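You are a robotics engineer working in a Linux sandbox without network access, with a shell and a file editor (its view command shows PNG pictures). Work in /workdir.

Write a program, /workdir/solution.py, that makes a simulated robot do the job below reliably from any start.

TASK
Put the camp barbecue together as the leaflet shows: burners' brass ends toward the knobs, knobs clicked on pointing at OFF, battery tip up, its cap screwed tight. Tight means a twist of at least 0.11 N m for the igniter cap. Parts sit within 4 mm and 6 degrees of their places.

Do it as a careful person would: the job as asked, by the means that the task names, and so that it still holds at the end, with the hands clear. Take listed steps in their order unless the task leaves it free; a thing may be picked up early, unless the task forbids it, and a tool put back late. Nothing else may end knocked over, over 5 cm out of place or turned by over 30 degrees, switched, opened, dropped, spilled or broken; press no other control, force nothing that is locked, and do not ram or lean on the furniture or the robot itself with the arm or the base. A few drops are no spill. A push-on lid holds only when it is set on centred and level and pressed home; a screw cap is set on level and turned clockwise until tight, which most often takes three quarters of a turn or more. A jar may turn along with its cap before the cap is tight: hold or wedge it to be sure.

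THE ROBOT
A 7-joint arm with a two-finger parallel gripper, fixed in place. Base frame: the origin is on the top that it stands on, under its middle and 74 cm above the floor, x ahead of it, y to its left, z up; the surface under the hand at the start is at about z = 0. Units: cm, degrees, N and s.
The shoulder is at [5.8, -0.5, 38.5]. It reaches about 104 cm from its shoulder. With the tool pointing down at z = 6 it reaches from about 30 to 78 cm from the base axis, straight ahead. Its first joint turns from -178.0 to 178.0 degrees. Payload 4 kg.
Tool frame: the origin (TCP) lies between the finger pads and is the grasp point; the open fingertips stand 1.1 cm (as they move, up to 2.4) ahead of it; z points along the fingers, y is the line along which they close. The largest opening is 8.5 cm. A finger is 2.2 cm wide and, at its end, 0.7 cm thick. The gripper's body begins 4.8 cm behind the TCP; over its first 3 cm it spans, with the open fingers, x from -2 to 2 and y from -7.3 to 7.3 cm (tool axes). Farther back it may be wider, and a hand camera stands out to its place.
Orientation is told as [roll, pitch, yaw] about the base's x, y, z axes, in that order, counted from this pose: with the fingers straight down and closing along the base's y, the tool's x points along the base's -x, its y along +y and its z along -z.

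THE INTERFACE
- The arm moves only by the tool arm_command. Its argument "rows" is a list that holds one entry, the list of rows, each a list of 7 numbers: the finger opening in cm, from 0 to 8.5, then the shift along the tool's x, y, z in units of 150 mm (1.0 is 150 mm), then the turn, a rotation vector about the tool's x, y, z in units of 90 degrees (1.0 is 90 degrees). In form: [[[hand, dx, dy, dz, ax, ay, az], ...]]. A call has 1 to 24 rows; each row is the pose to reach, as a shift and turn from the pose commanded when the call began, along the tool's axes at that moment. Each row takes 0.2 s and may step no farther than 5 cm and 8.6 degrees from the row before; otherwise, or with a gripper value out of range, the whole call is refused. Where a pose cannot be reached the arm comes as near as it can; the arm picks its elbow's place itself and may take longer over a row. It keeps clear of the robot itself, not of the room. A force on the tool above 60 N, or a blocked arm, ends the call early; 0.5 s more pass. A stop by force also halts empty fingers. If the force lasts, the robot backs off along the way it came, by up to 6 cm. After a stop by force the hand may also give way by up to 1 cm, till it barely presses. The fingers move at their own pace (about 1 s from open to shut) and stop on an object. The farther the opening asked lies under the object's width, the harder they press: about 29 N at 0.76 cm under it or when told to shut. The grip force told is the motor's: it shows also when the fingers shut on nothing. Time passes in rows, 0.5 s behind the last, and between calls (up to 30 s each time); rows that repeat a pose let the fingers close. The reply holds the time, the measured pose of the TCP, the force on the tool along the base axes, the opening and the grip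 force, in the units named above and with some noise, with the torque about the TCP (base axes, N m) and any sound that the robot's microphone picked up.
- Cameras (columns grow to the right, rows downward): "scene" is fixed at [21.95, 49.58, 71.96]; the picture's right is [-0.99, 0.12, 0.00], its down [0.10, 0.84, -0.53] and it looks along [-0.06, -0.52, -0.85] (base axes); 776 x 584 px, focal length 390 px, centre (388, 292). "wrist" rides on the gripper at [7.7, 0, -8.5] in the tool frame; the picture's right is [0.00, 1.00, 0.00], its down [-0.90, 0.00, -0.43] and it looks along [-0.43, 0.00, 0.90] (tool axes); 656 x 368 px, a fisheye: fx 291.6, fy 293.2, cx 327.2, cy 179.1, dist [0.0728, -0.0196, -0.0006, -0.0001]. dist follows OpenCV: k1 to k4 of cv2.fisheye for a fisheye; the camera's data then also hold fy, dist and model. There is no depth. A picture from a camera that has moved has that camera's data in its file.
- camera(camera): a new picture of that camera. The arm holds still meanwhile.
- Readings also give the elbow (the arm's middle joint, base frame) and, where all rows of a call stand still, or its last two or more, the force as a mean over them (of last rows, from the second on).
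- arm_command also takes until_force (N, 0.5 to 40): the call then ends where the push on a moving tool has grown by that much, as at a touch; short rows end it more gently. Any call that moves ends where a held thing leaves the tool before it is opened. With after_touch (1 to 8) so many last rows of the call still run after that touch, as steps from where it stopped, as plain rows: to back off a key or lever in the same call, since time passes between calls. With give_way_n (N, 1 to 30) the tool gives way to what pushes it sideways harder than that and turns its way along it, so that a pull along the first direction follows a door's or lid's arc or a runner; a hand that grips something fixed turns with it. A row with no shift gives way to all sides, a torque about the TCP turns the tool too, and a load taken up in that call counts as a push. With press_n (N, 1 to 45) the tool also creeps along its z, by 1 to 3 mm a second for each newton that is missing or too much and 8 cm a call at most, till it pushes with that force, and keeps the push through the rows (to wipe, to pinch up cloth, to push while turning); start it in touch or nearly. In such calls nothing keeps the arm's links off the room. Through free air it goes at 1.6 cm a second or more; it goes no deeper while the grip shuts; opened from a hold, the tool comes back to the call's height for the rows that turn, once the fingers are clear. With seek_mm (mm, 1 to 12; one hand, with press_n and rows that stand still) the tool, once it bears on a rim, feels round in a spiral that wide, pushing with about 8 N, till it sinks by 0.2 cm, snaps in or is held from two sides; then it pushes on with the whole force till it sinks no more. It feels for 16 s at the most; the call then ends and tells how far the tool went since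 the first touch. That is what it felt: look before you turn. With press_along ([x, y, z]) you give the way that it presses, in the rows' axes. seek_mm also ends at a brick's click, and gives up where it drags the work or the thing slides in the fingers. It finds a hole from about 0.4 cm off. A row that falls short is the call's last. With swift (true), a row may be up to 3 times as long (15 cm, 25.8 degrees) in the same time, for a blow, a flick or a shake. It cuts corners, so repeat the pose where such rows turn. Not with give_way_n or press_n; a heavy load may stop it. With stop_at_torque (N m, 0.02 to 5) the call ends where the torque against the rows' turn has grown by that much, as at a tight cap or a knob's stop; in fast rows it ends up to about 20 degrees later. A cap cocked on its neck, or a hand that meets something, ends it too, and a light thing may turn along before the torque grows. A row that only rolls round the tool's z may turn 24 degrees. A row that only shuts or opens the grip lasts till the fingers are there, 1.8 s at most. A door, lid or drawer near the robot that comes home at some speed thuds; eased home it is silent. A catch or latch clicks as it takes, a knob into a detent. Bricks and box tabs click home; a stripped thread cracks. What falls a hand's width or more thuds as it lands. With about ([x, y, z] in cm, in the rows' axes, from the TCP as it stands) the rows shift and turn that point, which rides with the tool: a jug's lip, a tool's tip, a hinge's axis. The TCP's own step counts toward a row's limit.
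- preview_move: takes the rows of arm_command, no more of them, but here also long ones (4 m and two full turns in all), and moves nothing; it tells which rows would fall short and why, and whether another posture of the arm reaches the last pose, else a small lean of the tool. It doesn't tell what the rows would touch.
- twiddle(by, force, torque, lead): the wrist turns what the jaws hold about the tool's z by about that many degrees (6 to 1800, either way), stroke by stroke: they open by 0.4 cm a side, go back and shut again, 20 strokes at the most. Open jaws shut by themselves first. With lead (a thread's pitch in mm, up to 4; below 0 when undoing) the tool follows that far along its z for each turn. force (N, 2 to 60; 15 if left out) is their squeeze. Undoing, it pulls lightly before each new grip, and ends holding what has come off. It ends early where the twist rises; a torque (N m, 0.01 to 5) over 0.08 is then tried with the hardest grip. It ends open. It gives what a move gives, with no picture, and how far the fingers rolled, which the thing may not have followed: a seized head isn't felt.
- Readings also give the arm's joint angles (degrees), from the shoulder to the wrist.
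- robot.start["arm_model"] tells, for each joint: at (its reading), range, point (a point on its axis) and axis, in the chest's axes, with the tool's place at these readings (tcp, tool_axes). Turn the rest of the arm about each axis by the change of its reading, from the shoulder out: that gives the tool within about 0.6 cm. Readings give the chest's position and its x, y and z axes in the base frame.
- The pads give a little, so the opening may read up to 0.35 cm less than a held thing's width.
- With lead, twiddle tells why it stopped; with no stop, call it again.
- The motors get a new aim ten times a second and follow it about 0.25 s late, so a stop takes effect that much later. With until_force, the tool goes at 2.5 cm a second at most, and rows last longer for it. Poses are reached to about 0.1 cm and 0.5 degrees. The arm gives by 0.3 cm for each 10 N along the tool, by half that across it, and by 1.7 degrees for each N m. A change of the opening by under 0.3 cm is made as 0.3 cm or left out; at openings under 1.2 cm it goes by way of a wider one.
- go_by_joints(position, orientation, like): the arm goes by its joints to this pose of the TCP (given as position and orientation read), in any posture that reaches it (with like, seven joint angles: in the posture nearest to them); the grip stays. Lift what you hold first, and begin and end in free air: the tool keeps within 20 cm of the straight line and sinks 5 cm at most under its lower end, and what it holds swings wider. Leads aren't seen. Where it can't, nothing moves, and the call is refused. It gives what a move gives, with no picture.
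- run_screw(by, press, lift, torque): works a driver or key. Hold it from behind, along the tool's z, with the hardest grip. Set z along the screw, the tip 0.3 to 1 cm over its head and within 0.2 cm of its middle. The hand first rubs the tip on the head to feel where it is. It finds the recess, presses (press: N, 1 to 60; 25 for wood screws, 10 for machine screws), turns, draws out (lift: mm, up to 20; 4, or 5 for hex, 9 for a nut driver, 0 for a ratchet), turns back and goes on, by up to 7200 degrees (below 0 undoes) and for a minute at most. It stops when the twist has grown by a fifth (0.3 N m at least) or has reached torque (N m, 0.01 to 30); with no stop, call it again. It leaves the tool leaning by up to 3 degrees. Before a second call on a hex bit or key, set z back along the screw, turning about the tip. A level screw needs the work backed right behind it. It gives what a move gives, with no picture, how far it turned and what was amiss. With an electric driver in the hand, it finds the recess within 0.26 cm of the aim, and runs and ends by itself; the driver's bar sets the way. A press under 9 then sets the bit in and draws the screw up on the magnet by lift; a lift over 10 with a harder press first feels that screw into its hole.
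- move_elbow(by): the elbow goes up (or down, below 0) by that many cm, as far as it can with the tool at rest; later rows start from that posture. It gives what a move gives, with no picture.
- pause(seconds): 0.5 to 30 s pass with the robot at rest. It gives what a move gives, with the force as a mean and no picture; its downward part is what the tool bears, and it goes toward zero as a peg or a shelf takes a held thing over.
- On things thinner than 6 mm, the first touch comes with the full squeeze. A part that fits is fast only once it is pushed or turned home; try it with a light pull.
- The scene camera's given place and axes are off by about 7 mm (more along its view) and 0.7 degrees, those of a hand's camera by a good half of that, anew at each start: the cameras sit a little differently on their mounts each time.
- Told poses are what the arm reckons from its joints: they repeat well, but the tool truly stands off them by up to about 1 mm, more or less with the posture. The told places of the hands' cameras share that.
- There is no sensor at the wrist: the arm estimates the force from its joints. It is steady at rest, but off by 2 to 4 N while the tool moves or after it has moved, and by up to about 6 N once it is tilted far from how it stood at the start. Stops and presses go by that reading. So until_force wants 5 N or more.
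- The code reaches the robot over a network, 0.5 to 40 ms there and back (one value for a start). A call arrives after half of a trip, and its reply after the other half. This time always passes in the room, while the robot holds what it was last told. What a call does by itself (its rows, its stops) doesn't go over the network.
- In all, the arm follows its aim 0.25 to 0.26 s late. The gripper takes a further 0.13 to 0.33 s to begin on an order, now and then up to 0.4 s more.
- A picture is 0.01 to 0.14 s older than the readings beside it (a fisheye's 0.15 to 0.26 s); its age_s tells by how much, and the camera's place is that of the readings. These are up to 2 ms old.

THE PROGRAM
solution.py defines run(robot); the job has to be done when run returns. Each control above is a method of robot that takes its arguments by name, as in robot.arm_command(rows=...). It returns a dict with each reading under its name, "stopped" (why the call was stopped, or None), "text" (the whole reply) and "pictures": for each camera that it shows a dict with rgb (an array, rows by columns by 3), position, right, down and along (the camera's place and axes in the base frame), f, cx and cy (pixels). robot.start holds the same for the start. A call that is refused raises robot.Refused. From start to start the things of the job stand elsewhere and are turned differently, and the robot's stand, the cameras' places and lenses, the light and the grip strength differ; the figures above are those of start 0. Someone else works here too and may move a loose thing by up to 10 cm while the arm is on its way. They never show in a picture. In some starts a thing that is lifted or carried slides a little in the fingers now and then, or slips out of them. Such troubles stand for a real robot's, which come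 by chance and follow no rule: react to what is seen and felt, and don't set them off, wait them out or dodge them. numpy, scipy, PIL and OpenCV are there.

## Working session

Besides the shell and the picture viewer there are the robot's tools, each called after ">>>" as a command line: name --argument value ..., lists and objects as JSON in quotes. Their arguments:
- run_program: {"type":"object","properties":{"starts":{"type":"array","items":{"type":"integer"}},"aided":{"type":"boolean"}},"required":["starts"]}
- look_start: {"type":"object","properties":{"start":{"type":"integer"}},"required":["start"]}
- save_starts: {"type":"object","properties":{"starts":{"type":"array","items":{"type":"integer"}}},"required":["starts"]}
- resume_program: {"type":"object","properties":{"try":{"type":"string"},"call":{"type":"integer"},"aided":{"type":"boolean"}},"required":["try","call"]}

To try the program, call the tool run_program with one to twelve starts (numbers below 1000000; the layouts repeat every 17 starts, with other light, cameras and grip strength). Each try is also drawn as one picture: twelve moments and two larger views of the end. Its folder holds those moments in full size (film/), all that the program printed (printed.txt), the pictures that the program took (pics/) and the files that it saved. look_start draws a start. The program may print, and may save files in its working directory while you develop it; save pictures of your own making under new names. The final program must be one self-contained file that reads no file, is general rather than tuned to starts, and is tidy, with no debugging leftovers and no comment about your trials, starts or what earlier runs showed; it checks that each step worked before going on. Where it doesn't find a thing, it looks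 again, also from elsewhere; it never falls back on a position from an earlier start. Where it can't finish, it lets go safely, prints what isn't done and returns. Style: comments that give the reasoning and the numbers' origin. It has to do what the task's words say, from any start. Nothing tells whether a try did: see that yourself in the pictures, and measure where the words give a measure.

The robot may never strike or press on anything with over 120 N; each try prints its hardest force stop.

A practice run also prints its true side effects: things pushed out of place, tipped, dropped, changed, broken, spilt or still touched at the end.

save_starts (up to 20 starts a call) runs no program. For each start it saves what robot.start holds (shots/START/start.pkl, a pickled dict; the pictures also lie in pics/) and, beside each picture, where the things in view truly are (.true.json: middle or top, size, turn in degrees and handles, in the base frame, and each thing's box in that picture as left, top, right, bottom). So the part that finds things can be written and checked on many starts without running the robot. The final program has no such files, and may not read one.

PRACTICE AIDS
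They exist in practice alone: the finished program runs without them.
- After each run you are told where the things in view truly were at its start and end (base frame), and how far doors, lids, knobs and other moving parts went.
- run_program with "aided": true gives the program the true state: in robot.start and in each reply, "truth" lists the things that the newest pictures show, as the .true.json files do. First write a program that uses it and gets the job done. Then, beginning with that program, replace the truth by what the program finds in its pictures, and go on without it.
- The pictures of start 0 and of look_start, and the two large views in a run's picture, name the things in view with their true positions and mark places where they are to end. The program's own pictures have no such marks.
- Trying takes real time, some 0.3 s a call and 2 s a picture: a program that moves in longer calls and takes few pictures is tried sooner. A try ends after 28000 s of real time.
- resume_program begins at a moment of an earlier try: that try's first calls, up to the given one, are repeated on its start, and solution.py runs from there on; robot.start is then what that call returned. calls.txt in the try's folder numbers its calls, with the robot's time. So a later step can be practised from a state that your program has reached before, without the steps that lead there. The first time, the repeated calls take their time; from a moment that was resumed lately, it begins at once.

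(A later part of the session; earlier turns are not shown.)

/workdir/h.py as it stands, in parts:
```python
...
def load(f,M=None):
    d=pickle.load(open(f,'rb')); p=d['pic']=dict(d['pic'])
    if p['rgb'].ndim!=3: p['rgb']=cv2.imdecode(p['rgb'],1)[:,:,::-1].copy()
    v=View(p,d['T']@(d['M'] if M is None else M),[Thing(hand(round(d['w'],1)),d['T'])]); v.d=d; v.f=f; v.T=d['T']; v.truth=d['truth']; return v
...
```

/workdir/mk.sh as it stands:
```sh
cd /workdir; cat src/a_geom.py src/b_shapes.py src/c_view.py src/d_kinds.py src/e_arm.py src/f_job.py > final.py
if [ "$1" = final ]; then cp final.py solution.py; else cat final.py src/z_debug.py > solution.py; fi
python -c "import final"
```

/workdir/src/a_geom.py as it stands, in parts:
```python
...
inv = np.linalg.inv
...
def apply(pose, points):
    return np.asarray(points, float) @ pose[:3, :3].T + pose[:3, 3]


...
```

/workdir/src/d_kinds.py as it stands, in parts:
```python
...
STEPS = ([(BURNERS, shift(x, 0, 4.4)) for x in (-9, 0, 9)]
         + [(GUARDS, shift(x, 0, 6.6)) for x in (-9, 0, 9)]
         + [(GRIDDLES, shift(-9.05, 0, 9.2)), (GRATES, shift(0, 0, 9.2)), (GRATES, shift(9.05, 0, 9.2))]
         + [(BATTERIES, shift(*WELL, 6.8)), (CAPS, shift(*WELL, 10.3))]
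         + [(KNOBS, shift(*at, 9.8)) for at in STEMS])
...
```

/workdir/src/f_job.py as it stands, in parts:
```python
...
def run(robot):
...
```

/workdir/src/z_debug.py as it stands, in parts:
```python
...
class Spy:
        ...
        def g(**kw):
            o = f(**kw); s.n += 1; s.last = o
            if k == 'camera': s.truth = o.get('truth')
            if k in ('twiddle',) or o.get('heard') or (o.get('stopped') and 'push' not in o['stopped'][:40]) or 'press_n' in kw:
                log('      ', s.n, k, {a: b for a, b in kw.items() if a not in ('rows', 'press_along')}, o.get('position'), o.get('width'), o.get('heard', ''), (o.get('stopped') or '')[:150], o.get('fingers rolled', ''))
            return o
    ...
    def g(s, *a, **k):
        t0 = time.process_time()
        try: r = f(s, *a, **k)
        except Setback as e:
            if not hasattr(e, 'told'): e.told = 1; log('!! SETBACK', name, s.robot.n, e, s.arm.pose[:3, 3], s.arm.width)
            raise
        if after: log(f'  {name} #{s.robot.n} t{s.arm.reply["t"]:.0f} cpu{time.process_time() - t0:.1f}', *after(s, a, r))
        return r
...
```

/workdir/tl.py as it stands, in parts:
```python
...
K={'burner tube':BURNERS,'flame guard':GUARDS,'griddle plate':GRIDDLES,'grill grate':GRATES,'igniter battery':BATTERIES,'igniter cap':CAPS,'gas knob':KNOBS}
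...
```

```bash
cd /workdir && cat src/z_debug.py src/x_collect.py src/x_drop.py; cat t.py; cat dr.py; cat h.py; cat lg.sh; ls runs | tail -40
```

```text
# ---- debugging appendix ----
import pickle, time, traceback, sys
np.set_printoptions(precision=2, suppress=True, linewidth=200)
LOG = open('log.txt', 'w')
def log(*a): print(*a, file=LOG, flush=True)
def xyz(P): return np.r_[P[:3, 3], turn_of(P)]
class Spy:
    def __init__(s, r): s.r = r; s.start = r.start; s.Refused = r.Refused; s.n = 0; s.last = None; s.truth = None
    def __getattr__(s, k):
        f = getattr(s.r, k)
        def g(**kw):
            o = f(**kw); s.n += 1; s.last = o
            if k == 'camera': s.truth = o.get('truth')
            if k in ('twiddle',) or o.get('heard') or (o.get('stopped') and 'push' not in o['stopped'][:40]) or 'press_n' in kw:
                log('      ', s.n, k, {a: b for a, b in kw.items() if a not in ('rows', 'press_along')}, o.get('position'), o.get('width'), o.get('heard', ''), (o.get('stopped') or '')[:150], o.get('fingers rolled', ''))
            return o
        return g
_look, _fit = Job.look, fit
def fit(shape, views, place, spread, *a):
    n, q = _fit(shape, views, place, spread, *a)
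    who = sys._getframe(1).f_code.co_name
    if who != 'recognise': log('     fit', who, n, round(float(q), 2))
    return n, q
def look(s, *b):
    v = _look(s, *b); tag = sys._getframe(1).f_code.co_name
    for up in (2, 3):
        if tag in ('look_from', 'look_down'): tag = sys._getframe(up).f_code.co_name
    if tag == 'line_up': tag = 'lower'
    s.k = getattr(s, 'k', 0) + 1
    p = dict(v.picture); p['rgb'] = cv2.imencode('.jpg', p['rgb'][:, :, ::-1], [cv2.IMWRITE_JPEG_QUALITY, 97, cv2.IMWRITE_JPEG_SAMPLING_FACTOR, cv2.IMWRITE_JPEG_SAMPLING_FACTOR_444])[1]
    pickle.dump(dict(pic=p, T=s.arm.pose, w=s.arm.width, truth=s.robot.truth, M=s.mount, B=s.barbecue, held=s.held and (s.held.kind.name, s.held.pose), step=len(s.fitted)), open(f'v{s.k:03d}_{tag}.pkl', 'wb'))
    if s.robot.truth and s.held or tag == 'check_seat' and s.robot.truth:
        t = min((t for t in s.robot.truth if 'barb' not in t['name']), key=lambda t: np.linalg.norm(t['centre'] - (s.arm.pose @ s.held.pose)[:3, 3] if s.held else t['centre'] - (s.barbecue @ STEPS[len(s.fitted)][1])[:3, 3] - [0, 0, 1]))
        P = shift(*t['centre'][:2], t['foot_top_z'][0]) @ spin(z=t['yaw'])
        log('     truth', f'v{s.k}', t['name'], (s.arm.pose[:3, :3].T @ (P[:3, 3] - (s.arm.pose @ s.held.pose)[:3, 3])) if s.held else xyz(inv(s.barbecue @ STEPS[len(s.fitted)][1]) @ P)[[0, 1, 2, 5]], 'tilt', t['tilt'])
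    return v
Job.look = look
def traced(name, after=None):
    f = getattr(Job, name)
    def g(s, *a, **k):
        t0 = time.process_time()
        try: r = f(s, *a, **k)
        except Setback as e:
            if not hasattr(e, 'told'): e.told = 1; log('!! SETBACK', name, s.robot.n, e, s.arm.pose[:3, 3], s.arm.width)
            raise
        if after: log(f'  {name} #{s.robot.n} t{s.arm.reply["t"]:.0f} cpu{time.process_time() - t0:.1f}', *after(s, a, r))
        return r
    setattr(Job, name, g)
def rel(s, P): return xyz(inv(s.barbecue) @ P)[[0, 1, 5]].round(1)
def gr(g): return f'w{g.width} at{g.pose[:2, 3].round(1)} yaw{heading(g.pose):.0f} tilt{180 - tilt(g.pose):.0f}'
traced('measure_barbecue', lambda s, a, r: (xyz(s.barbecue), xyz(inv(MOUNT) @ s.mount)))
traced('survey', lambda s, a, r: [f'{p.kind.name[:5]}{"" if p.kind.upright is p.kind else p.kind.upright.fallen.index(p.kind)}{rel(s, p.pose)}' for p in s.loose if len(s.fitted) == 0 and not s.troubled or p.kind.upright is STEPS[len(s.fitted)][0]] + [rel(s, t.pose) for t in s.fixed[1:]])
traced('plan', lambda s, a, r: [r and (r[0].kind.name, rel(s, r[0].pose), gr(r[1]), xyz(r[2]).round(1))])
traced('descend', lambda s, a, r: [round(r, 2), s.arm.reply['wrist_force']])
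traced('take', lambda s, a, r: [s.arm.width, s.arm.reply['grip_force']])
traced('drag', lambda s, a, r: [s.arm.pose[:3, 3]])
traced('inspect', lambda s, a, r: [a[0].kind.name, rel(s, a[0].pose), a[0].kind.upright.fallen.index(a[0].kind) if a[0].kind.upright is not a[0].kind else '', 'TRUE', *odd(s)])
def odd(s): return [f"{t['name'][-7:]}{apply(inv(s.barbecue), t['centre']).round(1)}y{wrap(t['yaw'] - heading(s.barbecue)):.0f}t{t['tilt']}" for t in s.robot.truth or [] if t['tilt'] > 3]
traced('rearrange', lambda s, a, r: [])
traced('withdraw', lambda s, a, r: [])
_mb = Job.measure_barbecue
def mb(s):
    _mb(s)
    log('   TRUTH', *[f"{t['name'][-7:]}{apply(inv(s.barbecue), t['centre']).round(1)}y{wrap(t['yaw'] - heading(s.barbecue)):.0f}t{t['tilt']}" for t in s.robot.truth or [] if t['tilt'] > 3 or t['foot_top_z'][0] > .3])
Job.measure_barbecue = mb
traced('install', lambda s, a, r: ['=====', len(s.fitted)])
ERR = open('err.txt', 'w')
def tracked(name):
    f = getattr(Arm, name)
    def g(s, *a, **k):
        a0 = s.aim; r = f(s, *a, **k)
        print(s.robot.n, name, sys._getframe(1).f_code.co_name, (s.aim[:3, 3] - a0[:3, 3]).round(1), 'err', s.pose[:3, 3] - s.aim[:3, 3], turn_of(s.pose @ inv(s.aim)).round(1), np.round(s.reply['joint angles']).astype(int), s.reply['t'], 'T' if r else '', file=ERR, flush=True)
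        return r
    setattr(Arm, name, g)
for n in ('follow', 'rest', 'grip', 'raise_elbow'): tracked(n)
_run = run
def run(robot): _run(Spy(robot))

# ---- practice only: drop parts on purpose and keep pictures of where they land ----
def run(robot):
    robot = Spy(robot); job = Job(robot); arm = job.arm
    rng = np.random.default_rng(int(robot.start['pictures']['wrist']['rgb'].sum()))
    job.measure_barbecue(); job.survey(); job.astray = False
    n0 = int(rng.choice([0, 1, 2, 3, 3, 4, 5, 6, 6, 7, 7, 8]))
    for kind, seat in STEPS[:n0]:
        if not job.manage(kind, seat): return
    group = [i for i in range(n0, 9) if i // 3 == n0 // 3][:2]
    others = [i for i in range(n0, 14) if i not in group and i not in (7, 8)]
    todo = [(i, True) for i in group] + [(int(i), i > 8 and rng.random() < 0.5) for i in sorted(rng.permutation(others)[:4])]
    drops = []
    for i, over in todo:
        kind, seat = STEPS[i]
        try:
            for _ in range(2):
                parts = sorted((p for p in job.loose if p.kind is kind), key=lambda p: apart(p.pose, job.barbecue))
                plan = job.plan(parts, kind.grasps, functools.partial(job.seating, seat))
                if plan or kind is not GRATES or not parts: break
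                job.drag(parts[0]); job.survey()
            if not plan: continue
            job.inspect(plan[0], plan[0].pose @ plan[1].pose)
            part, grasp, place = job.plan([plan[0]], kind.grasps, functools.partial(job.seating, seat))
            job.take(part, grasp)
            hover = at_height(job.barbecue @ place, HOVER) @ inv(job.held.pose)
            if kind.long: hover = shift(*5 * unit(hover[:3, 0] * [1, 1, 0])) @ hover
            way = [at_height(p, hover[2, 3] + 0.5) for p in [arm.aim, *arm.sweep(hover), hover]]
            on = [abs(x) < 16 and -19 < y < 12 for x, y, _ in (apply(inv(job.barbecue), p[:3, 3]) for p in way)]
            ks = [k for k in range(len(way)) if on[k] == over] or [0]
            job.travel(arm.drawn_in(way[rng.choice(ks)]))
            slip = arm.pose @ job.held.pose
            arm.grip(min(grasp.width + 3, WIDEST)); job.held = None
            job.withdraw(); job.look()
            names = dict(zip([BURNERS, GUARDS, GRIDDLES, GRATES, BATTERIES, CAPS, KNOBS], ['burner tube', 'flame guard', 'griddle plate', 'grill grate', 'igniter battery', 'igniter cap', 'gas knob']))
            known = [p.pose for p in job.loose if p.kind is kind] + [job.barbecue @ p.pose for p in job.fitted if p.kind is kind] + [shift(*d) for d in drops]
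            def mine(): return min((t for t in robot.truth if t['name'] == names[kind] and all(apart(shift(*t['centre']), k) > 0.7 or abs(t['centre'][2] - k[2, 3]) > 1.6 for k in known)), key=lambda t: apart(shift(*t['centre']), slip), default=None)
            t = mine(); centre = np.array(t['centre'] if t else slip[:3, 3] * [1, 1, 0])
            P = shift(*centre + rng.normal(0, 1.5, 3) * [1, 1, 0]); k0 = job.k
            for yaw in (0, 90, 180, -90):
                job.look_down(at_height(P, max(centre[2], 1) + 15) @ spin(z=heading(job.barbecue) + yaw + 20) @ shift(y=6))
                t = mine() or t
            if t: drops.append(t['centre'])
            pickle.dump(dict(kind=kind.name, slip=slip, P=P, truth=t, views=list(range(k0 + 1, job.k + 1)), B=job.barbecue, fitted=len(job.fitted), loose=[(p.kind.name, p.pose) for p in job.loose], fixed=[f.pose for f in job.fixed[1:]]), open(f'drop{i:02d}.pkl', 'wb'))
            log('DROP', i, kind.name, rel(job, slip), t and (apply(inv(job.barbecue), t['centre']).round(1), round(wrap(t['yaw'] - heading(job.barbecue))), t['tilt']))
        except (Setback, TypeError) as e:
            log('FAILED', i, repr(e))
            try: job.withdraw()
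            except Setback: return
    job.measure_barbecue(); job.survey()

# ---- practice only: lay parts down in odd ways, then let the program cope ----
def upsetting(kind, how):
    if kind is BURNERS: return leaning(0.15, 2.2, 5.8, 120) + leaning(0.15, 2.2, -5.8, 120, [-90]) if how == 0 else rolling(0.4, 2.2, *[(75, -75), (45, -45)][how - 1])
    if kind is GUARDS: return leaning(0.15, 4.4, 6.3, 120) + leaning(0.15, 4.4, -6.3, 120, [-90])
    if kind is BATTERIES: return leaning(2.4, 1.36, 0, 90, ROUND)
    if kind is CAPS: return leaning(0.4, 2.96, 0, 90, ROUND)
    return leaning(0.15, 3.38, 0, [85, 105, 100][how], [(90, -90), (0, 180), (45, 135, -45, -135)][how])
def run(robot):
    robot = Spy(robot); job = Job(robot); rng = np.random.default_rng(int(robot.start['pictures']['wrist']['rgb'].sum()))
    STEPS[:] = [STEPS[i] for i in ORDER + [i for i in range(14) if i not in ORDER]]
    job.measure_barbecue(); job.survey(); job.astray = False
    for n, (kind, seat) in enumerate(STEPS[:len(ORDER)]):
        how = sum(k is kind for k, _ in STEPS[:n])
        if how == 0 or kind is not GUARDS:
          try:
            for _ in range(3):
                part = min((p for p in job.loose if p.kind is kind), key=lambda p: len(job.tried) and apart(p.pose, job.tried[-1]))
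                job.inspect(part); part.kind = Kind(kind.name, kind.shape, kind.probes, 0.6, upsetting(kind, how))
                log('SABOTAGE', kind.name, how); g = job.plan([part], part.kind.grasps, job.clearing)[1]; job.rearrange(part)
                if g.turn is not None: break
                job.survey()
          except (Setback, TypeError, ValueError) as e: log('SABOTAGE failed', repr(e)); job.withdraw()
          job.troubled.add(kind); job.survey(); log('SABOTAGED', robot.n)
        t = robot.n; ok = job.manage(kind, seat); print(kind.name, ok, robot.n - t, end='; ')
        if not ok: break
from tl import *
for i in (map(int,sys.argv[1:]) if sys.argv[1:] else range(17)):
    j=job(i); o=[];t0=time.time()
    for kind,seat in STEPS:
        ps=sorted((p for p in j.loose if p.kind is kind),key=lambda p:apart(p.pose,j.barbecue)); pl=j.plan(ps,kind.grasps,functools.partial(j.seating,seat))
        if pl:
            p,g,place=pl; room=j.room(p.pose@g.pose,g.opening,but=p); j.loose.remove(p)
            o.append(f'{kind.name[:3]}'+(f'p{180-tilt(g.pose):.0f}' if tilt(g.pose)<179 else '')+(f'r{tilt(place):.0f}' if tilt(place)>1 else '')+('B' if g.width==3.38 else '')+(f'({room:.1f})' if room<.8 else ''))
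        else:
            o.append(kind.name[:3].upper()+'-'*len(ps)); 
            try: L=j.landing(ps[0]); o[-1]+=str((inv(j.barbecue)@L)[:2,3].round())+f'{apart(L,ps[0].pose):.0f}'
            except Setback as e: o[-1]+='X'
            if ps: j.loose.remove(ps[0])
        j.fitted.append(Part(kind,seat))
    print(i,*o,round(time.time()-t0))
from h import *
KN={k.name:k for k,_ in STEPS}
def examples():
    out=[]
    for f in sorted(glob.glob('runs/032_*/drop*.pkl')):
        d=pickle.load(open(f,'rb')); d['run']=os.path.dirname(f); d['name']=d['run'][14:]+'_'+f[-6:-4]
        if d['truth'] and d['truth']['centre'][2]>-1 and len(d['views'])>=3: out.append(d)
    return out
def views(d):
    vs=[load(glob.glob(f"{d['run']}/v{k:03d}_*.pkl")[0]) for k in d['views']]
    return vs
def crop(v,c,r=9,size=160,g=.7,im=None):
    p=v.project(np.array([c]))[0]; R=int(r*290/np.linalg.norm(v.pose[:3,3]-c))
    M=np.array([[size/2/R,0,size/2-p[0]*size/2/R],[0,size/2/R,size/2-p[1]*size/2/R]])
    return cv2.warpAffine(gam(v.picture['rgb'],g),M,(size,size),flags=cv2.INTER_CUBIC),M
from tl import *
import os
def load(f,M=None):
    d=pickle.load(open(f,'rb')); p=d['pic']=dict(d['pic'])
    if p['rgb'].ndim!=3: p['rgb']=cv2.imdecode(p['rgb'],1)[:,:,::-1].copy()
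    v=View(p,d['T']@(d['M'] if M is None else M),[Thing(hand(round(d['w'],1)),d['T'])]); v.d=d; v.f=f; v.T=d['T']; v.truth=d['truth']; return v
def files(run,tag): return sorted(glob.glob(f'{run}/v*_{tag}.pkl'))
def tpose(t): return shift(*t['centre'][:2],max(t['foot_top_z'][0],0) if t['foot_top_z'][0]>.3 else 0)@spin(z=t['yaw'])
RUNS=sorted(glob.glob('runs/02[015]_*'))
def gam(im,g): return (255*(im/255.)**g).astype(np.uint8)
def draw(v,items,box=None,k=3,g=1,reach=2,pad=12):
    M=[(P,)+v.match(sh,P,reach) for sh,P in items]
    pts=np.vstack([v.project(apply(m[0],sh.points[m[1]])) for m,(sh,_) in zip(M,items)]); W=np.concatenate([m[4] for m in M])
    if box is None:
        lo=np.clip(pts.min(0)-pad,0,None).astype(int); hi=np.minimum(pts.max(0)+pad,[656,368]).astype(int)
    else: lo,hi=np.array(box[:2]),np.array(box[2:])
    im=cv2.resize(gam(v.picture['rgb'][lo[1]:hi[1],lo[0]:hi[0]],g),None,fx=k,fy=k,interpolation=cv2.INTER_CUBIC)
    for p,w in zip(pts,W):
        q=(p-lo+.5)*k-.5; cv2.circle(im,(int(round(q[0])),int(round(q[1]))),1,(0,255,0) if w>.4 else (0,200,255) if w>.08 else (255,0,255),-1)
    return im
def sheet(ims,cols,out='tmp/v.png',labels=None):
    H=max(i.shape[0] for i in ims);W=max(i.shape[1] for i in ims)
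    ims=[cv2.copyMakeBorder(i,0,H-i.shape[0]+2,0,W-i.shape[1]+2,cv2.BORDER_CONSTANT) for i in ims]
    for i,l in zip(ims,labels or []): cv2.putText(i,str(l),(2,11),0,.4,(0,0,0),3); cv2.putText(i,str(l),(2,11),0,.4,(255,255,0),1)
    while len(ims)%cols: ims.append(ims[0]*0)
    cv2.imwrite(out,np.vstack([np.hstack(ims[k:k+cols]) for k in range(0,len(ims),cols)])[:,:,::-1])
# compact view of a log
sed -e 's/stopped in row [0-9]*: the force on the tool changed.*/touch/' -e 's/stopped in row [0-9]*: //' -e 's/; the commanded pose.*//' -e 's/arm_command //' -e 's/array(//g' -e 's/  */ /g' -e 's/cpu[0-9.]* //' -e "s/'until_force'/uf/" $1/log.txt | cut -c1-${2:-170}
025_start9
026_start103
026_start105
026_start106
026_start109
026_start110
026_start111
026_start112
026_start113
026_start114
026_start115
026_start117
026_start118
027_start106
028_start0
028_start11
028_start7
029_start0
029_start11
030_start11
031_start119
031_start120
031_start121
031_start122
031_start123
031_start124
031_start125
031_start126
032_start17
032_start18
032_start19
032_start20
032_start21
032_start24
032_start25
032_start26
032_start27
032_start29
032_start30
032_start31
```

View /workdir/start0/pics/000_scene.png

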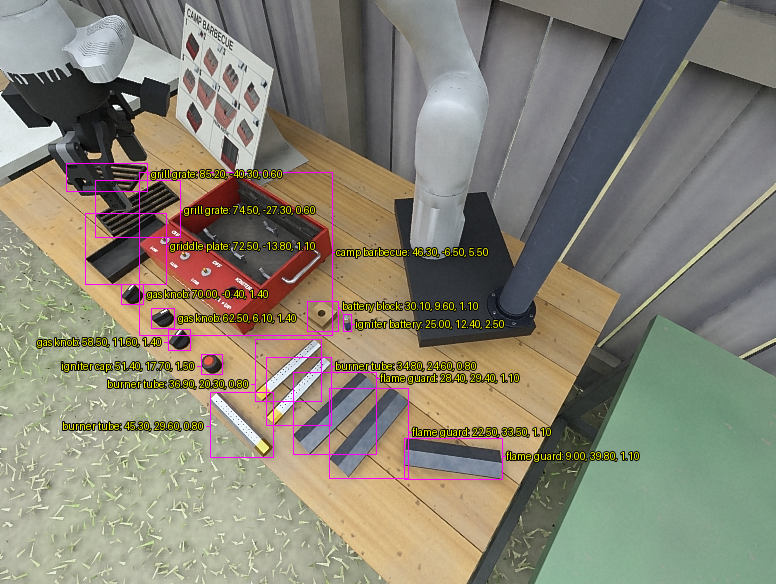

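```bash
cd /workdir && cat tl.py; cat tmp/hn.py; cat tmp/sv2.py; cat tmp/held.py; cat tmp/seat.py; cat tmp/slips.py; grep -h DROP runs/032_*/log.txt | cut -c1-140
```

```text
from final import *
import pickle,glob,json,time,sys
np.set_printoptions(precision=2,suppress=True,linewidth=170)
K={'burner tube':BURNERS,'flame guard':GUARDS,'griddle plate':GRIDDLES,'grill grate':GRATES,'igniter battery':BATTERIES,'igniter cap':CAPS,'gas knob':KNOBS}
class R: pass
LAY=pickle.load(open('/workdir/tmp/layouts.pkl','rb'))
def truth(i): return LAY[i%17]
tp=lambda t:shift(*t['centre'][:2])@spin(z=t['yaw'])
def job(i):
    r=R(); r.start=pickle.load(open(f'shots/{i}/start.pkl','rb')); j=Job(r)
    for t in truth(i):
        if t['name']=='camp barbecue': j.barbecue=tp(t)@shift(0,3.55)
        if t['name']=='leaflet': j.fixed.append(Thing(LEAFLET,tp(t)))
        if t['name'] in K: j.loose.append(Part(K[t['name']],tp(t)))
    return j
def upto(j,n):
    for kind,seat in STEPS[:n]:
        ps=sorted((p for p in j.loose if p.kind is kind),key=lambda p:apart(p.pose,j.barbecue))
        if ps: j.loose.remove(ps[0])
        j.fitted.append(Part(kind,seat))
def xyz(P): return np.r_[P[:3,3],turn_of(P)]
import sys; sys.path.insert(0,'.')
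from dr import *
NM={v:k for k,v in K.items()}
def context(d):
    return [Thing(BARBECUE,d['B']),Thing(STAND,SAME)]+[Thing(LEAFLET,p) for p in d['fixed']]+[Thing(k.shape,d['B']@s) for k,s in STEPS[:d['fitted']]]+[Thing(KN[n].shape,P) for n,P in d['loose']]
for d in examples()[int(sys.argv[1])::2]:
    if d['truth']['tilt']<3 and d['truth']['centre'][2]<3: continue
    vs=views(d); T={tuple(t['centre']):t for v in vs for t in v.truth}
    for v in vs: v.unblinded; v.blinds.append(Thing(BARBECUE,d['B']))
    row=[]; things=context(d); t0=time.time()
    for kind in [KN[d['kind']]]*2+[k for k in KN.values() if k.name!=d['kind']][int(d['name'][:2])%3::3]:
        q,P=hunt(kind.shape,vs,d['slip'],things); c=apply(P,kind.shape.middle)
        t=min(T.values(),key=lambda t:np.linalg.norm(c-t['centre'])); e=np.linalg.norm(c-t['centre'])
        ok=e<.6 and t['name']==NM[kind]
        row.append(f"{kind.name[-5:]} {q:.2f} "+(f"+{tilt(P)-t['tilt']:.0f}" if ok else 'NO'+(t['name'][-4:] if e<1.5 else '')))
        if ok: things.append(Thing(kind.shape,P))
    print(d['name'],' | '.join(row),'%.0fs'%(time.time()-t0),flush=True)
import sys; sys.path.insert(0,'/workdir'); sys.path.insert(0,'/workdir/tmp')
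from h import *
from ins import target
def one(run):
    i=int(run[14:]); j=job(i); j.loose=[]; j.fixed=j.fixed[:1]; fs=files(run,'survey'); n0=int(fs[0].split('/v')[1][:3]); fs=[f for k,f in enumerate(fs) if int(f.split('/v')[1][:3])==n0+k]
    V=[load(f) for f in fs]; j.barbecue=V[0].d['B']; it=iter(V); j.arm.grip=lambda w:0; j.look_from=lambda *a,**k:[v for v in [next(it,None)] if v]
    t0=time.time(); j.survey(); o=[run,round(time.time()-t0,1)]
    lf=[tp(t) for t in truth(i) if t['name']=='leaflet'][0]; o.append(xyz(inv(lf)@j.fixed[1].pose)[[0,1,5]] if j.fixed[1:] else 'NOLEAF')
    for t in {(t['name'],tuple(np.round(t['centre']))):t for v in V for t in v.truth}.values():
        if t['name'] in K and not any(p.kind is K[t['name']] and apart(p.pose,tp(t))<.7 for p in j.loose): o.append('MISS '+t['name'])
    o.append(len(j.loose)); j.travel=lambda *a:0; j.arm.raise_elbow=lambda:0; j.room=lambda *a:3; j.arm.reaches=lambda *a:True
    for f in files(run,'inspect')[:16]:
        v=load(f); t=target(v); p=Part(K[t['name']],tp(t)); j.look=lambda:v
        try: j.inspect(p,v.T)
        except Setback as e: o.append(f[-16:-12]+str(e))
        if apart(p.pose,tp(t))>.4: o.append(f[-16:-12]+' off')
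    return o
if __name__=='__main__':
    import multiprocessing as mp
    for o in mp.Pool(2).map(one,sys.argv[1:] or RUNS): print(*o)
import sys; sys.path.insert(0,'/workdir'); sys.path.insert(0,'/workdir/tmp')
from h import *
KN={k.name:(n,k) for n,k in K.items()}
def one(run):
    out=[]; j=job(0)
    for f in files(run,'lower'):
        v=load(f); name,kind=KN[v.d['held'][0]]; j.arm.pose=v.T; j.held=Part(kind,v.d['held'][1]); j.barbecue=v.d['B']
        ts=[t for t in v.truth if t['name']==name]; bs=[t for t in v.truth if 'barb' in t['name']]
        if not ts or not bs: continue
        t=min(ts,key=lambda t:np.linalg.norm(t['centre']-(v.T@j.held.pose)[:3,3])); 
        if t['foot_top_z'][0]<11: continue
        Bt=tp(bs[0])@shift(0,3.55); lo,hi=kind.shape.bounds; c=(lo+hi)/2
        e0=apply(inv(j.barbecue)@v.T@j.held.pose,c)-apply(inv(Bt),t['centre'])
        q=j.measure_held(v)
        try: B=j.track_barbecue(v)
        except Setback: B=j.barbecue
        e=apply(inv(B)@v.T@j.held.pose,c)-apply(inv(Bt),t['centre'])
        out.append((name,f,q,e,e0,tilt(v.T@j.held.pose),t['tilt']))
    return out
if __name__=='__main__':
    import multiprocessing as mp
    O=sum(mp.Pool(2).map(one,sys.argv[1:] or sorted(glob.glob('runs/021_*'))),[]); nm=lambda o:o[1][14:].replace('_lower.pkl','')
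    for name in K:
        t=[o for o in O if o[0]==name]
        if not t: continue
        E=np.array([o[3] for o in t]); print(name,len(t),'mean',E.mean(0),'std',E.std(0),'before',np.std([o[4] for o in t],0),'share',np.percentile([o[2] for o in t],[0,50]))
        print('   worst ',*['%s:%s %.1f/%d'%(nm(o),o[3],o[5],o[6]) for o in sorted(t,key=lambda o:-np.abs(o[3]-np.median(E,0)).max())[:3]])
import sys,re; sys.path.insert(0,'/workdir')
from h import *
D=collections.defaultdict(list)
for r in sorted(glob.glob(sys.argv[1])):
    L=open(r+'/log.txt').read().split('\n')
    for a,b in zip(L,L[1:]):
        if 'fit check_seat' in b and 'truth' in a:
            m=re.match(r'\s+truth v\d+ (.*?) \[(.*?)\] tilt (\d+)',a); t=np.array(m[2].split(),float); t[3]=(t[3]+90)%180-90
            n=re.search(r'\[(.*?)\] (\S+)',b); D[m[1]].append(np.r_[t,int(m[3]),np.array(n[1].split(),float),float(n[2])])
for k,v in D.items():
    v=np.array(v); print(k,len(v),'truth max',np.abs(v[:,:5]).max(0),'fit max',np.abs(v[:,5:11]).max(0),'share',np.percentile(v[:,11],[0,10,50]))
import glob,re,sys
for f in sorted(glob.glob('runs/*/log.txt')):
    L=open(f).read().split('\n'); takes=sum('take #' in l for l in L)
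    for i,l in enumerate(L):
        if 'left the tool' in l and 'SETBACK' not in l or 'slipped out' in l:
            tk=[x for x in L[:i] if 'take #' in x][-1:]; pl=[x for x in L[:i] if 'plan #' in x and 'None' not in x][-1:]
            m=re.search(r"\('([a-z ]+)'",pl[0]) if pl else None
            print(f[5:-8],m and m.group(1),'|',tk and re.sub(r' +',' ',tk[0]),'|',re.sub(r' +',' ',l).replace('arm_command','').replace('stopped in','')[:70])
DROP 5 flame guard [   9.     4.9 -179.9] (array([9.1, 3. , 8.9]), -180, 24)
DROP 6 griddle [-21.  -11.5 -86.2] (array([-23. , -11. ,   1.1]), -91, 0)
DROP 9 battery [ 11.9 -12.2  54.4] (array([ 11.9, -12.2,  12.1]), -1, 0)
DROP 12 knob [ -4.  -15.8  -4. ] (array([ -4.1, -15.6,  11. ]), -6, 0)
DROP 13 knob [  3.3 -21.8  10.9] (array([  3.6, -21.7,   1.4]), 18, 0)
DROP 3 flame guard [-9.  -5.2  0.3] (array([-9.3, -3.7,  9. ]), -3, 26)
DROP 4 flame guard [  9.   -4.6 -96.8] (array([ 8.4, -4.8,  8.8]), 89, 28)
DROP 6 griddle [-18.1 -15.4 -70.5] (array([-22.9, -19.6,   1.1]), -84, 0)
DROP 9 battery [13.7 -9.9 53.8] (array([ 13.8, -14.1,  10.3]), -180, 90)
DROP 11 knob [ -7.2 -15.1 -20.4] (array([ -7.3, -15.1,  11. ]), -19, 0)
DROP 12 knob [ -4.  -13.    0.1] (array([ -4.1, -13.1,  11.3]), -6, 0)
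DROP 2 burner [ 9.  -5.   0.3] (array([11.3, -3.1,  7.6]), -171, 147)
DROP 3 flame guard [ 27.7 -13.   10.2] (array([ 24.5, -13.2,   1.1]), 11, 0)
DROP 4 flame guard [ 40.8 -10.1 149.7] (array([39.8, -9.8,  1.1]), -31, 0)
DROP 6 griddle [ -22.6   -7.1 -141.7] (array([-22.9,  -8.2,   1.1]), 20, 0)
DROP 12 knob [   2.7  -19.6 -151.1] (array([  2.8, -19.1,   1.4]), -141, 0)
DROP 1 burner [ 8.4 -9.5  2.3] (array([ 8.4, -9.5, 11.2]), 3, 4)
DROP 2 burner [10.7 -1.1 -3.5] (array([10.6,  0.2,  4.9]), 10, 48)
DROP 4 flame guard [ 32.6  -5.6 146. ] (array([29.4, -3.3,  1.1]), -46, 0)
DROP 6 griddle [-21.7 -10.5 -23.2] (array([-22. , -10.9,   5.3]), -19, 26)
DROP 10 igniter cap [ 14.5 -19.9   0. ] (array([ 31.1, -16.6,   1.5]), -79, 90)
DROP 12 knob [  4.9 -20.3  -4.3] (array([  4.9, -20.2,   1.4]), -10, 0)
DROP 3 flame guard [  -2.5   -0.8 -115.7] (array([0.9, 1.4, 7. ]), 63, 22)
DROP 4 flame guard [   5.3   -0.1 -123.8] (array([ 5.6, -1.2,  7.8]), 61, 9)
DROP 5 flame guard [ 32.3 -10.1  29.5] (array([32.3, -7.4,  1.1]), 58, 0)
DROP 6 griddle [-18.6 -16.3 -58.3] (array([-23.6, -15.1,   1.1]), -44, 0)
DROP 11 knob [-13.  -21.  -33.1] (array([-10.8, -20.4,   1.3]), 79, 126)
DROP 1 burner [ 9.4 -9.4 59.7] (array([  9. , -10.7,  11.2]), 42, 0)
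DROP 2 burner [ 9.8 -7.8  8.7] (array([ 5.9, -1.3,  5.3]), -128, 146)
DROP 6 griddle [-23.4  -9.2 -10.8] (array([-23.6,  -9.3,   1.1]), -11, 0)
DROP 9 battery [13.  -9.  21.3] (array([13. , -9. , 12.9]), 21, 0)
DROP 11 knob [-10.6 -13.1   0.1] (array([-15.5, -10. ,   1.5]), 128, 103)
DROP 12 knob [ -6.2 -14.8   4.2] (array([ -6.2, -15. ,  11. ]), 4, 0)
DROP 0 burner [  6.8 -12.6   1.2] (array([  6.8, -13.3,  10.8]), 6, 6)
DROP 1 burner [  5.7  -8.5 -29.7] (array([ 4.9, -8.8, 12.8]), -34, 12)
DROP 4 flame guard [21.8 -7.5 54.9] (array([22.7, -7.1,  0.9]), 43, 152)
DROP 5 flame guard [ 36.8 -10.    0.7] (array([ 36.9, -10.1,   1.1]), -3, 0)
DROP 10 igniter cap [ 12.4 -16.5  16.3] (array([ 12.4, -16.6,  11.1]), -91, 0)
DROP 13 knob [ -2.9 -20.   -4.6] (array([ -3. , -20. ,   1.4]), 1, 0)
DROP 2 burner [ 9.  -5.  -0.1] (array([11.7, -2. ,  7.2]), -180, 152)
DROP 3 flame guard [ 19.4 -13.2  71.7] (array([ 20.5, -14.8,   6. ]), -102, 39)
DROP 4 flame guard [ 20.  -14.3   8.4] (array([23.1, -9.8,  1.1]), 69, 178)
DROP 9 battery [17.2 -9.7 37. ] (array([16.5, -8.8,  2.3]), 8, 128)
DROP 11 knob [ -4.3 -18.6  15.3] (array([ -4.2, -18.6,   1.4]), 15, 0)
DROP 1 burner [  3.4 -10.4   0.4] (array([  4.4, -10.7,  11.1]), 46, 7)
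DROP 2 burner [ 9.7 -6.3 -0.2] (array([10.3, -2.6,  7.4]), 17, 32)
DROP 3 flame guard [  39.3  -18.4 -179.4] (array([ 39.4, -18.4,   1.1]), 1, 0)
DROP 9 battery [ 20.7 -12.7   6.7] (array([ 18.3, -11.9,   0.7]), -110, 90)
DROP 10 igniter cap [ 12.1 -23.4  35.9] (array([ 29.7, -67.6, -72.5]), 136, 90)
DROP 11 knob [  2.7 -19.4   0.3] (array([  2.6, -19.6,   1.4]), -9, 0)
DROP 6 griddle [-9.  -5.1 -0.1] (array([-8.9, -4.8, 11. ]), 180, 8)
DROP 7 grate [-5.9 -9.   1.9] (array([-6.3, -9.3, 12.6]), 3, 22)
DROP 9 battery [ 9.6 -8.5 -0.2] (array([11.9, -4.7,  3.7]), 177, 90)
DROP 10 igniter cap [  9.1 -14.4  53.3] (array([  4.6, -18.3,   1.5]), 167, 0)
DROP 12 knob [ -5.6 -16.4   7.6] (array([ -5.2,  -6. , -72.7]), -122, 126)
DROP 13 knob [-14.7 -20.8 -22.4] (array([-15.2, -20.6,   1.4]), -21, 0)
DROP 2 burner [ 11.5 -15.1 -36.7] (array([ 17.1, -18.6,   0.8]), 142, 180)
DROP 3 flame guard [ 36.7 -16.1 108.4] (array([ 38.7, -21.1,   1.1]), -74, 0)
DROP 11 knob [ -8.1 -18.8 -69. ] (array([ -9.1, -18.9,   1.7]), -141, 90)
DROP 13 knob [  2.5 -13.    0.3] (array([  2.5, -13. ,  11.3]), -2, 0)
DROP 6 griddle [-10.2  -5.   -7.3] (array([-8.4, -3.9, 11. ]), 155, 9)
DROP 7 grate [-11.8 -11.8   8.6] (array([-11.5, -13.9,  11. ]), 2, 16)
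DROP 9 battery [12.2 14.6 -0.1] (array([ 7.4, 13.8,  0.7]), -42, 90)
DROP 11 knob [ -5.5 -22.2  54.4] (array([ -5.5, -26.1,   1.3]), -34, 126)
DROP 13 knob [ -7.4 -16.6 170.6] (array([ -5. , -27.1,   1.3]), -119, 126)
```

```bash
cd /workdir && python tmp/slips.py | cut -c1-200; cat tmp/ins.py | head -20
```

```text
021_start5 flame guard |  take #172 t241 cpu0.1 4.41 25.1 |  174  {} [42.4, 5.45, 16.39] 2.12  row 7: the held thing left the tool
021_start5 flame guard |  take #234 t344 cpu0.1 4.41 24.3 |  386  {} [49.62, 14.29, 5.85] 3.15  row 4: the held thing left the too
021_start5 flame guard |  take #448 t684 cpu0.2 4.33 24.1 |  457  {'until_force': 7} [32.45, -0.59, 11.11] 0.21  row 5: the held t
026_start103 burner | [] |  50  {} [34.87, 25.96, 6.22] 0.0  row 4: the held thing left the tool;
026_start105 burner |  take #117 t167 cpu0.1 2.18 43.3 |  118  {} [43.27, 26.12, 14.91] 0.0  row 6: the held thing left the too
026_start112 flame guard |  take #188 t279 cpu0.1 4.4 42.0 |  189  {} [15.98, 32.93, 15.91] 3.16 thud  row 8: the held thing left t
026_start117 flame guard |  take #114 t150 cpu0.1 2.21 33.7 |  144  {} [29.17, 36.55, 5.88] 0.0  row 1: the held thing left the tool
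026_start118 grate |  take #255 t399 cpu0.1 0.36 24.7 |  315  {} [72.32, -13.19, 5.72] 3.47  row 4: the held thing left the to
026_start118 grate |  take #374 t570 cpu0.1 4.65 27.4 |  375  {} [72.51, -13.27, 13.8] 2.83  row 4: the held thing left the to
028_start7 burner |  take #168 t267 cpu0.1 2.21 27.1 |  171  {} [28.49, 18.28, 6.39] 0.0  row 5: the held thing left the tool
030_start11 burner |  take #152 t231 cpu0.1 2.2 36.6 |  153  {} [38.22, 29.33, 13.64] 0.0  row 5: the held thing left the too
030_start11 burner |  take #227 t366 cpu0.1 2.2 35.6 |  228  {} [37.99, 29.67, 11.84] 0.0  row 4: the held thing left the too
031_start119 flame guard |  take #213 t303 cpu0.1 4.4 35.6 |  214  {} [19.1, 36.18, 14.93] 2.81 thud  row 11: the held thing left t
031_start119 grate |  take #410 t604 cpu0.1 4.64 36.2 |  412  {} [34.24, -6.3, 15.17] 3.43  row 15: the held thing left the to
031_start120 grate |  take #312 t479 cpu0.1 4.63 27.7 |  314  {} [56.7, -5.4, 15.82] 2.47  row 2: the held thing left the tool
031_start120 grate |  take #404 t624 cpu0.1 4.63 28.0 |  542  {} [74.66, -16.92, 5.96] 3.48  row 4: the held thing left the to
031_start125 grate |  take #402 t596 cpu0.1 4.64 31.6 |  405  {} [33.44, 1.48, 15.8] 2.62  row 9: the held thing left the tool
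import sys; sys.path.insert(0,'/workdir'); sys.path.insert(0,'/workdir/tmp')
from h import *
from sv import cands
def target(v):
    T=[t for t in v.truth if t['name'] in K and t['foot_top_z'][0]<.3 and t['tilt']<5]
    a=apply(v.T,(0,0,v.T[2,3]/-v.T[2,2])); return min(T,key=lambda t:np.linalg.norm(a[:2]-t['centre'][:2])-(3 if 'griddle' in t['name'] else 0))
def one(run):
    out=[]; rng=np.random.default_rng(0)
    for f in files(run,'inspect')[:16]:
        v=load(f); t=target(v); kind=K[t['name']]; P0=tp(t); size=kind.shape.radius+3
        chart=Chart([v],slid(P0,rng.normal(size=3)*[.2,.2,2]),(size,size),.2); c=[c for c in cands(kind,chart,.3) if apart(c[2],P0)<1.5]
        if not c: out.append(('miss',f,t['name'])); continue
        s,q,P=c[0]; e=xyz(inv(P0)@P)[[0,1,5]]; span=360/len(kind.turns); e[2]=(e[2]+span/2)%span-span/2
        out.append((t['name'],f,s,q,e,P))
    return out
if __name__=='__main__':
    import multiprocessing as mp
    O=sum(mp.Pool(2).map(one,RUNS),[]); pickle.dump(O,open('tmp/ins.pkl','wb'))
    print([o[1:] for o in O if o[0]=='miss'])
    nm=lambda o:o[1][14:].replace('_inspect.pkl','')
```

```bash
cd /workdir && export OMP_NUM_THREADS=1 OPENBLAS_NUM_THREADS=1 && sh mk.sh && python - <<'E'
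from tl import *
for k in K.values():
    t0=time.time(); r=k.rescues
    print(k.name,len(k.grasps),len(k.pinches),len(r),collections.Counter(g.rest for g in r),'%.1fs'%(time.time()-t0))
E
```

```text
burner 60 1440 1064 Counter({0: 420, 1: 320, 3: 216, 2: 108}) 0.9s
flame guard 60 1080 1028 Counter({0: 504, 2: 312, 1: 212}) 0.5s
griddle 40 216 208 Counter({0: 208}) 0.1s
grate 14 54 52 Counter({0: 52}) 0.1s
battery 228 2160 1632 Counter({1: 1248, 0: 384}) 0.9s
igniter cap 24 1728 1248 Counter({0: 768, 1: 480}) 0.8s
knob 26 1728 1392 Counter({0: 864, 1: 528}) 1.0s
```

```bash
cd /workdir && export OMP_NUM_THREADS=1 OPENBLAS_NUM_THREADS=1 && cat > tmp/dis.py <<'E'
import sys; sys.path.insert(0,'/workdir')
from dr import *
NM={v:k for k,v in K.items()}
for f in sorted(glob.glob('runs/032_*/drop*.pkl')):
    d=pickle.load(open(f,'rb')); run=os.path.dirname(f)
    if not d['views']: continue
    T={}
    for k in d['views']:
        e=pickle.load(open(glob.glob(f"{run}/v{k:03d}_*.pkl")[0],'rb'))
        for t in e['truth']: T[(t['name'],tuple(np.round(t['centre'])))]=t
    s=apply(inv(d['B']),d['slip'][:3,3])
    if abs(s[0])>17 or s[1]<-19: continue
    o=[]
    for kind,seat in STEPS[:d['fitted']]:
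        c=apply(d['B']@seat,kind.shape.middle); ts=[t for t in T.values() if t['name']==NM[kind]]
        if not ts: o.append('?'); continue
        t=min(ts,key=lambda t:np.linalg.norm(c-t['centre'])); e=np.linalg.norm(c-t['centre'])
        o.append('.' if e<.45 and t['tilt']<4 else '?' if e>8 else f"[{kind.name} {e:.1f} t{t['tilt']}]")
    print(run[14:],d['kind'],s[:2].round(),''.join(o))
E
python tmp/dis.py; sh lg.sh runs/031_start120 150 | grep -n -A8 -m3 "SETBACK" | head -60
```

```text
126:!! SETBACK install 314 the held thing left the tool
127- withdraw #318 t488 cpu0.0
128- fit measure_barbecue [-0.02 0.53 0.07 0.01 0.03 -0.02 0.01 0. -0.11] 0.42
129- measure_barbecue #336 t523 [ 46.69 -6.09 0. 0. 0. 132.22] [ 0.11 -0.3 0.43 -0.07 0.14 -0.07]
130- TRUTH er tube[-0. 0.1 5.2]y-0t0 er tube[8.9 0. 5.2]y-0t0 er tube[-8.9 0.1 5.2]y-0t0 e guard[-9.1 0.1 7.7]y-0t0 e guard[0.1 0.1 7.7]y-0t0 e guard[9.1 
131- survey #357 t550 grate[-49.6 -21. 7.2] [-46. 7.8 0. ]
132- plan #357 t550 None
133- plan #357 t550 None
134- drag #365 t569 [ 71.62 -16.2 6.43]
--
192:!! SETBACK install 485 the grate does not go into its seat [46.96 -5.89 15.19] 4.75
193- 491 {uf: 6} [74.85, -16.23, 2.45] 4.75 touch
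194- descend #491 t726 0.22 [-0.4, 0.7, -0.9]
195- withdraw #494 t730 cpu0.2
196- fit measure_barbecue [-0.08 0.51 -0.18 0.03 -0.01 0.01 -0.01 -0.09 0.17] 0.42
197- measure_barbecue #509 t756 [ 46.69 -6.08 0. 0. 0. 132.04] [ 0.15 -0.32 0.45 -0.09 0.06 0.1 ]
198- TRUTH er tube[-0. 0.1 5.2]y-0t0 er tube[8.9 0. 5.2]y-0t0 er tube[-8.9 0.1 5.2]y-0t0 e guard[-9.1 0.1 7.7]y-0t0 e guard[0. 0.1 7.7]y-0t0 e guard[9. 0.
199- survey #530 t781 grate[-26.6 -14.1 9.1] [-46. 7.8 -0. ]
200- plan #530 t781 ('grate', [-26.6, -14.1, 9.1]), 'w4.64 at[0. 0.3] yaw90 tilt16', [0. , 0. , 9.1, 0. , 0. , 0. ]))
--
205:!! SETBACK take 542 the held thing left the tool
206- withdraw #546 t804 cpu0.0
207- fit measure_barbecue [-0.08 0.47 0.04 0. 0.01 0. 0.01 -0.01 -0.03] 0.41
208- measure_barbecue #563 t834 [ 46.69 -6.09 0. 0. 0. 132.08] [ 0.15 -0.3 0.45 -0.07 0.05 0.07]
209- TRUTH er tube[-0. 0.1 5.2]y-0t0 er tube[8.9 0. 5.2]y-0t0 er tube[-8.9 0.1 5.2]y-0t0 e guard[-9.1 0.1 7.7]y-0t0 e guard[0.1 0.1 7.7]y-0t0 e guard[9. 0
210- survey #584 t860 grate[-26.8 -13.7 8.4] [-46. 7.8 0. ]
211- plan #584 t860 ('grate', [-26.8, -13.7, 8.4]), 'w4.64 at[0. 0.] yaw-90 tilt0', [0. , 0. , 9.1, 0. , 0. , 0. ]))
212- inspect #589 t872 grate [-26.8 -13.7 8.4] TRUE l grate[-7.8 -9.2 11. ]y5t6
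213- plan #589 t872 ('grate', [-26.8, -13.7, 8.4]), 'w4.64 at[0. 0.] yaw-90 tilt0', [0. , 0. , 9.1, 0. , 0. , 0. ]))Traceback (most recent call last):
  File "/workdir/tmp/dis.py", line 2, in <module>
    from dr import *
  File "/workdir/dr.py", line 1, in <module>
    from h import *
  File "/workdir/h.py", line 1, in <module>
    from tl import *
  File "/workdir/tl.py", line 1, in <module>
    from final import *
  File "/workdir/final.py", line 2, in <module>
    import dataclasses
    import inspect
    import dis
  File "/workdir/tmp/dis.py", line 3, in <module>
    NM={v:k for k,v in K.items()}
                       ^
NameError: name 'K' is not defined
```

```bash
cd /workdir && export OMP_NUM_THREADS=1 OPENBLAS_NUM_THREADS=1 && mv tmp/dis.py tmp/dislodged.py; rm -rf tmp/__pycache__; python tmp/dislodged.py
```

```text
17 flame guard [9. 5.] .....
17 battery [ 12. -12.] .....
17 knob [ -4. -16.] .....
18 flame guard [-9. -5.] ...
18 flame guard [ 9. -5.] ...
18 battery [ 14. -10.] ...
18 knob [ -7. -15.] ...
18 knob [ -4. -13.] ...
19 burner [ 9. -5.] ..
20 burner [ 8. -9.] .
20 burner [11. -1.] .
21 flame guard [-2. -1.] ...
21 flame guard [ 5. -0.] ...
24 burner [ 9. -9.] .
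24 burner [10. -8.] .
24 battery [13. -9.] .
24 knob [-11. -13.] .
24 knob [ -6. -15.] .
25 burner [  7. -13.] 
25 burner [ 6. -8.] 
25 igniter cap [ 12. -16.] 
26 burner [ 9. -5.] ..
26 knob [ -4. -19.] ..
27 burner [  3. -10.] .
27 burner [10. -6.] .
29 griddle [-9. -5.] ......
29 grate [-6. -9.] ......
29 battery [10. -9.] ......
29 igniter cap [  9. -14.] ......
29 knob [ -6. -16.] ......
30 burner [ 11. -15.] ..
30 knob [ -8. -19.] ..
30 knob [  3. -13.] ..
31 griddle [-10.  -5.] ......
31 grate [-12. -12.] ......
31 battery [12. 15.] ......
31 knob [ -7. -17.] ......
```

```bash
cd /workdir && export OMP_NUM_THREADS=1 OPENBLAS_NUM_THREADS=1 && python tmp/seat.py 'runs/0[23]*' ; cat > tmp/bmoved.py <<'E'
import pickle,glob,numpy as np
for r in sorted(glob.glob('runs/0[23]*')):
    last=None
    for f in sorted(glob.glob(r+'/v*.pkl')):
        d=pickle.load(open(f,'rb'))
        for t in d.get('truth') or []:
            if 'barb' in t['name']:
                c=np.array(t['centre'])
                if last is not None and np.linalg.norm(c-last)>.5: print(f,last,c)
                last=c
E
python tmp/bmoved.py; ls -d runs/0[23]* | wc -l
```

```text
runs/025_start47/v019_inspect.pkl [37.7 -6.3  5.5] [ 32.6 -12.8   5.5]
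runs/029_start0/v036_examine.pkl [46.3 -6.5  5.5] [ 38.3 -12.    5.5]
runs/031_start121/v116_measure_barbecue.pkl [48.3 -4.5  5.5] [48.3 -5.3  5.5]
59Traceback (most recent call last):
  File "/workdir/tmp/seat.py", line 5, in <module>
    L=open(r+'/log.txt').read().split('\n')
      ~~~~^^^^^^^^^^^^^^
FileNotFoundError: [Errno 2] No such file or directory: 'runs/027_start106/log.txt'
```

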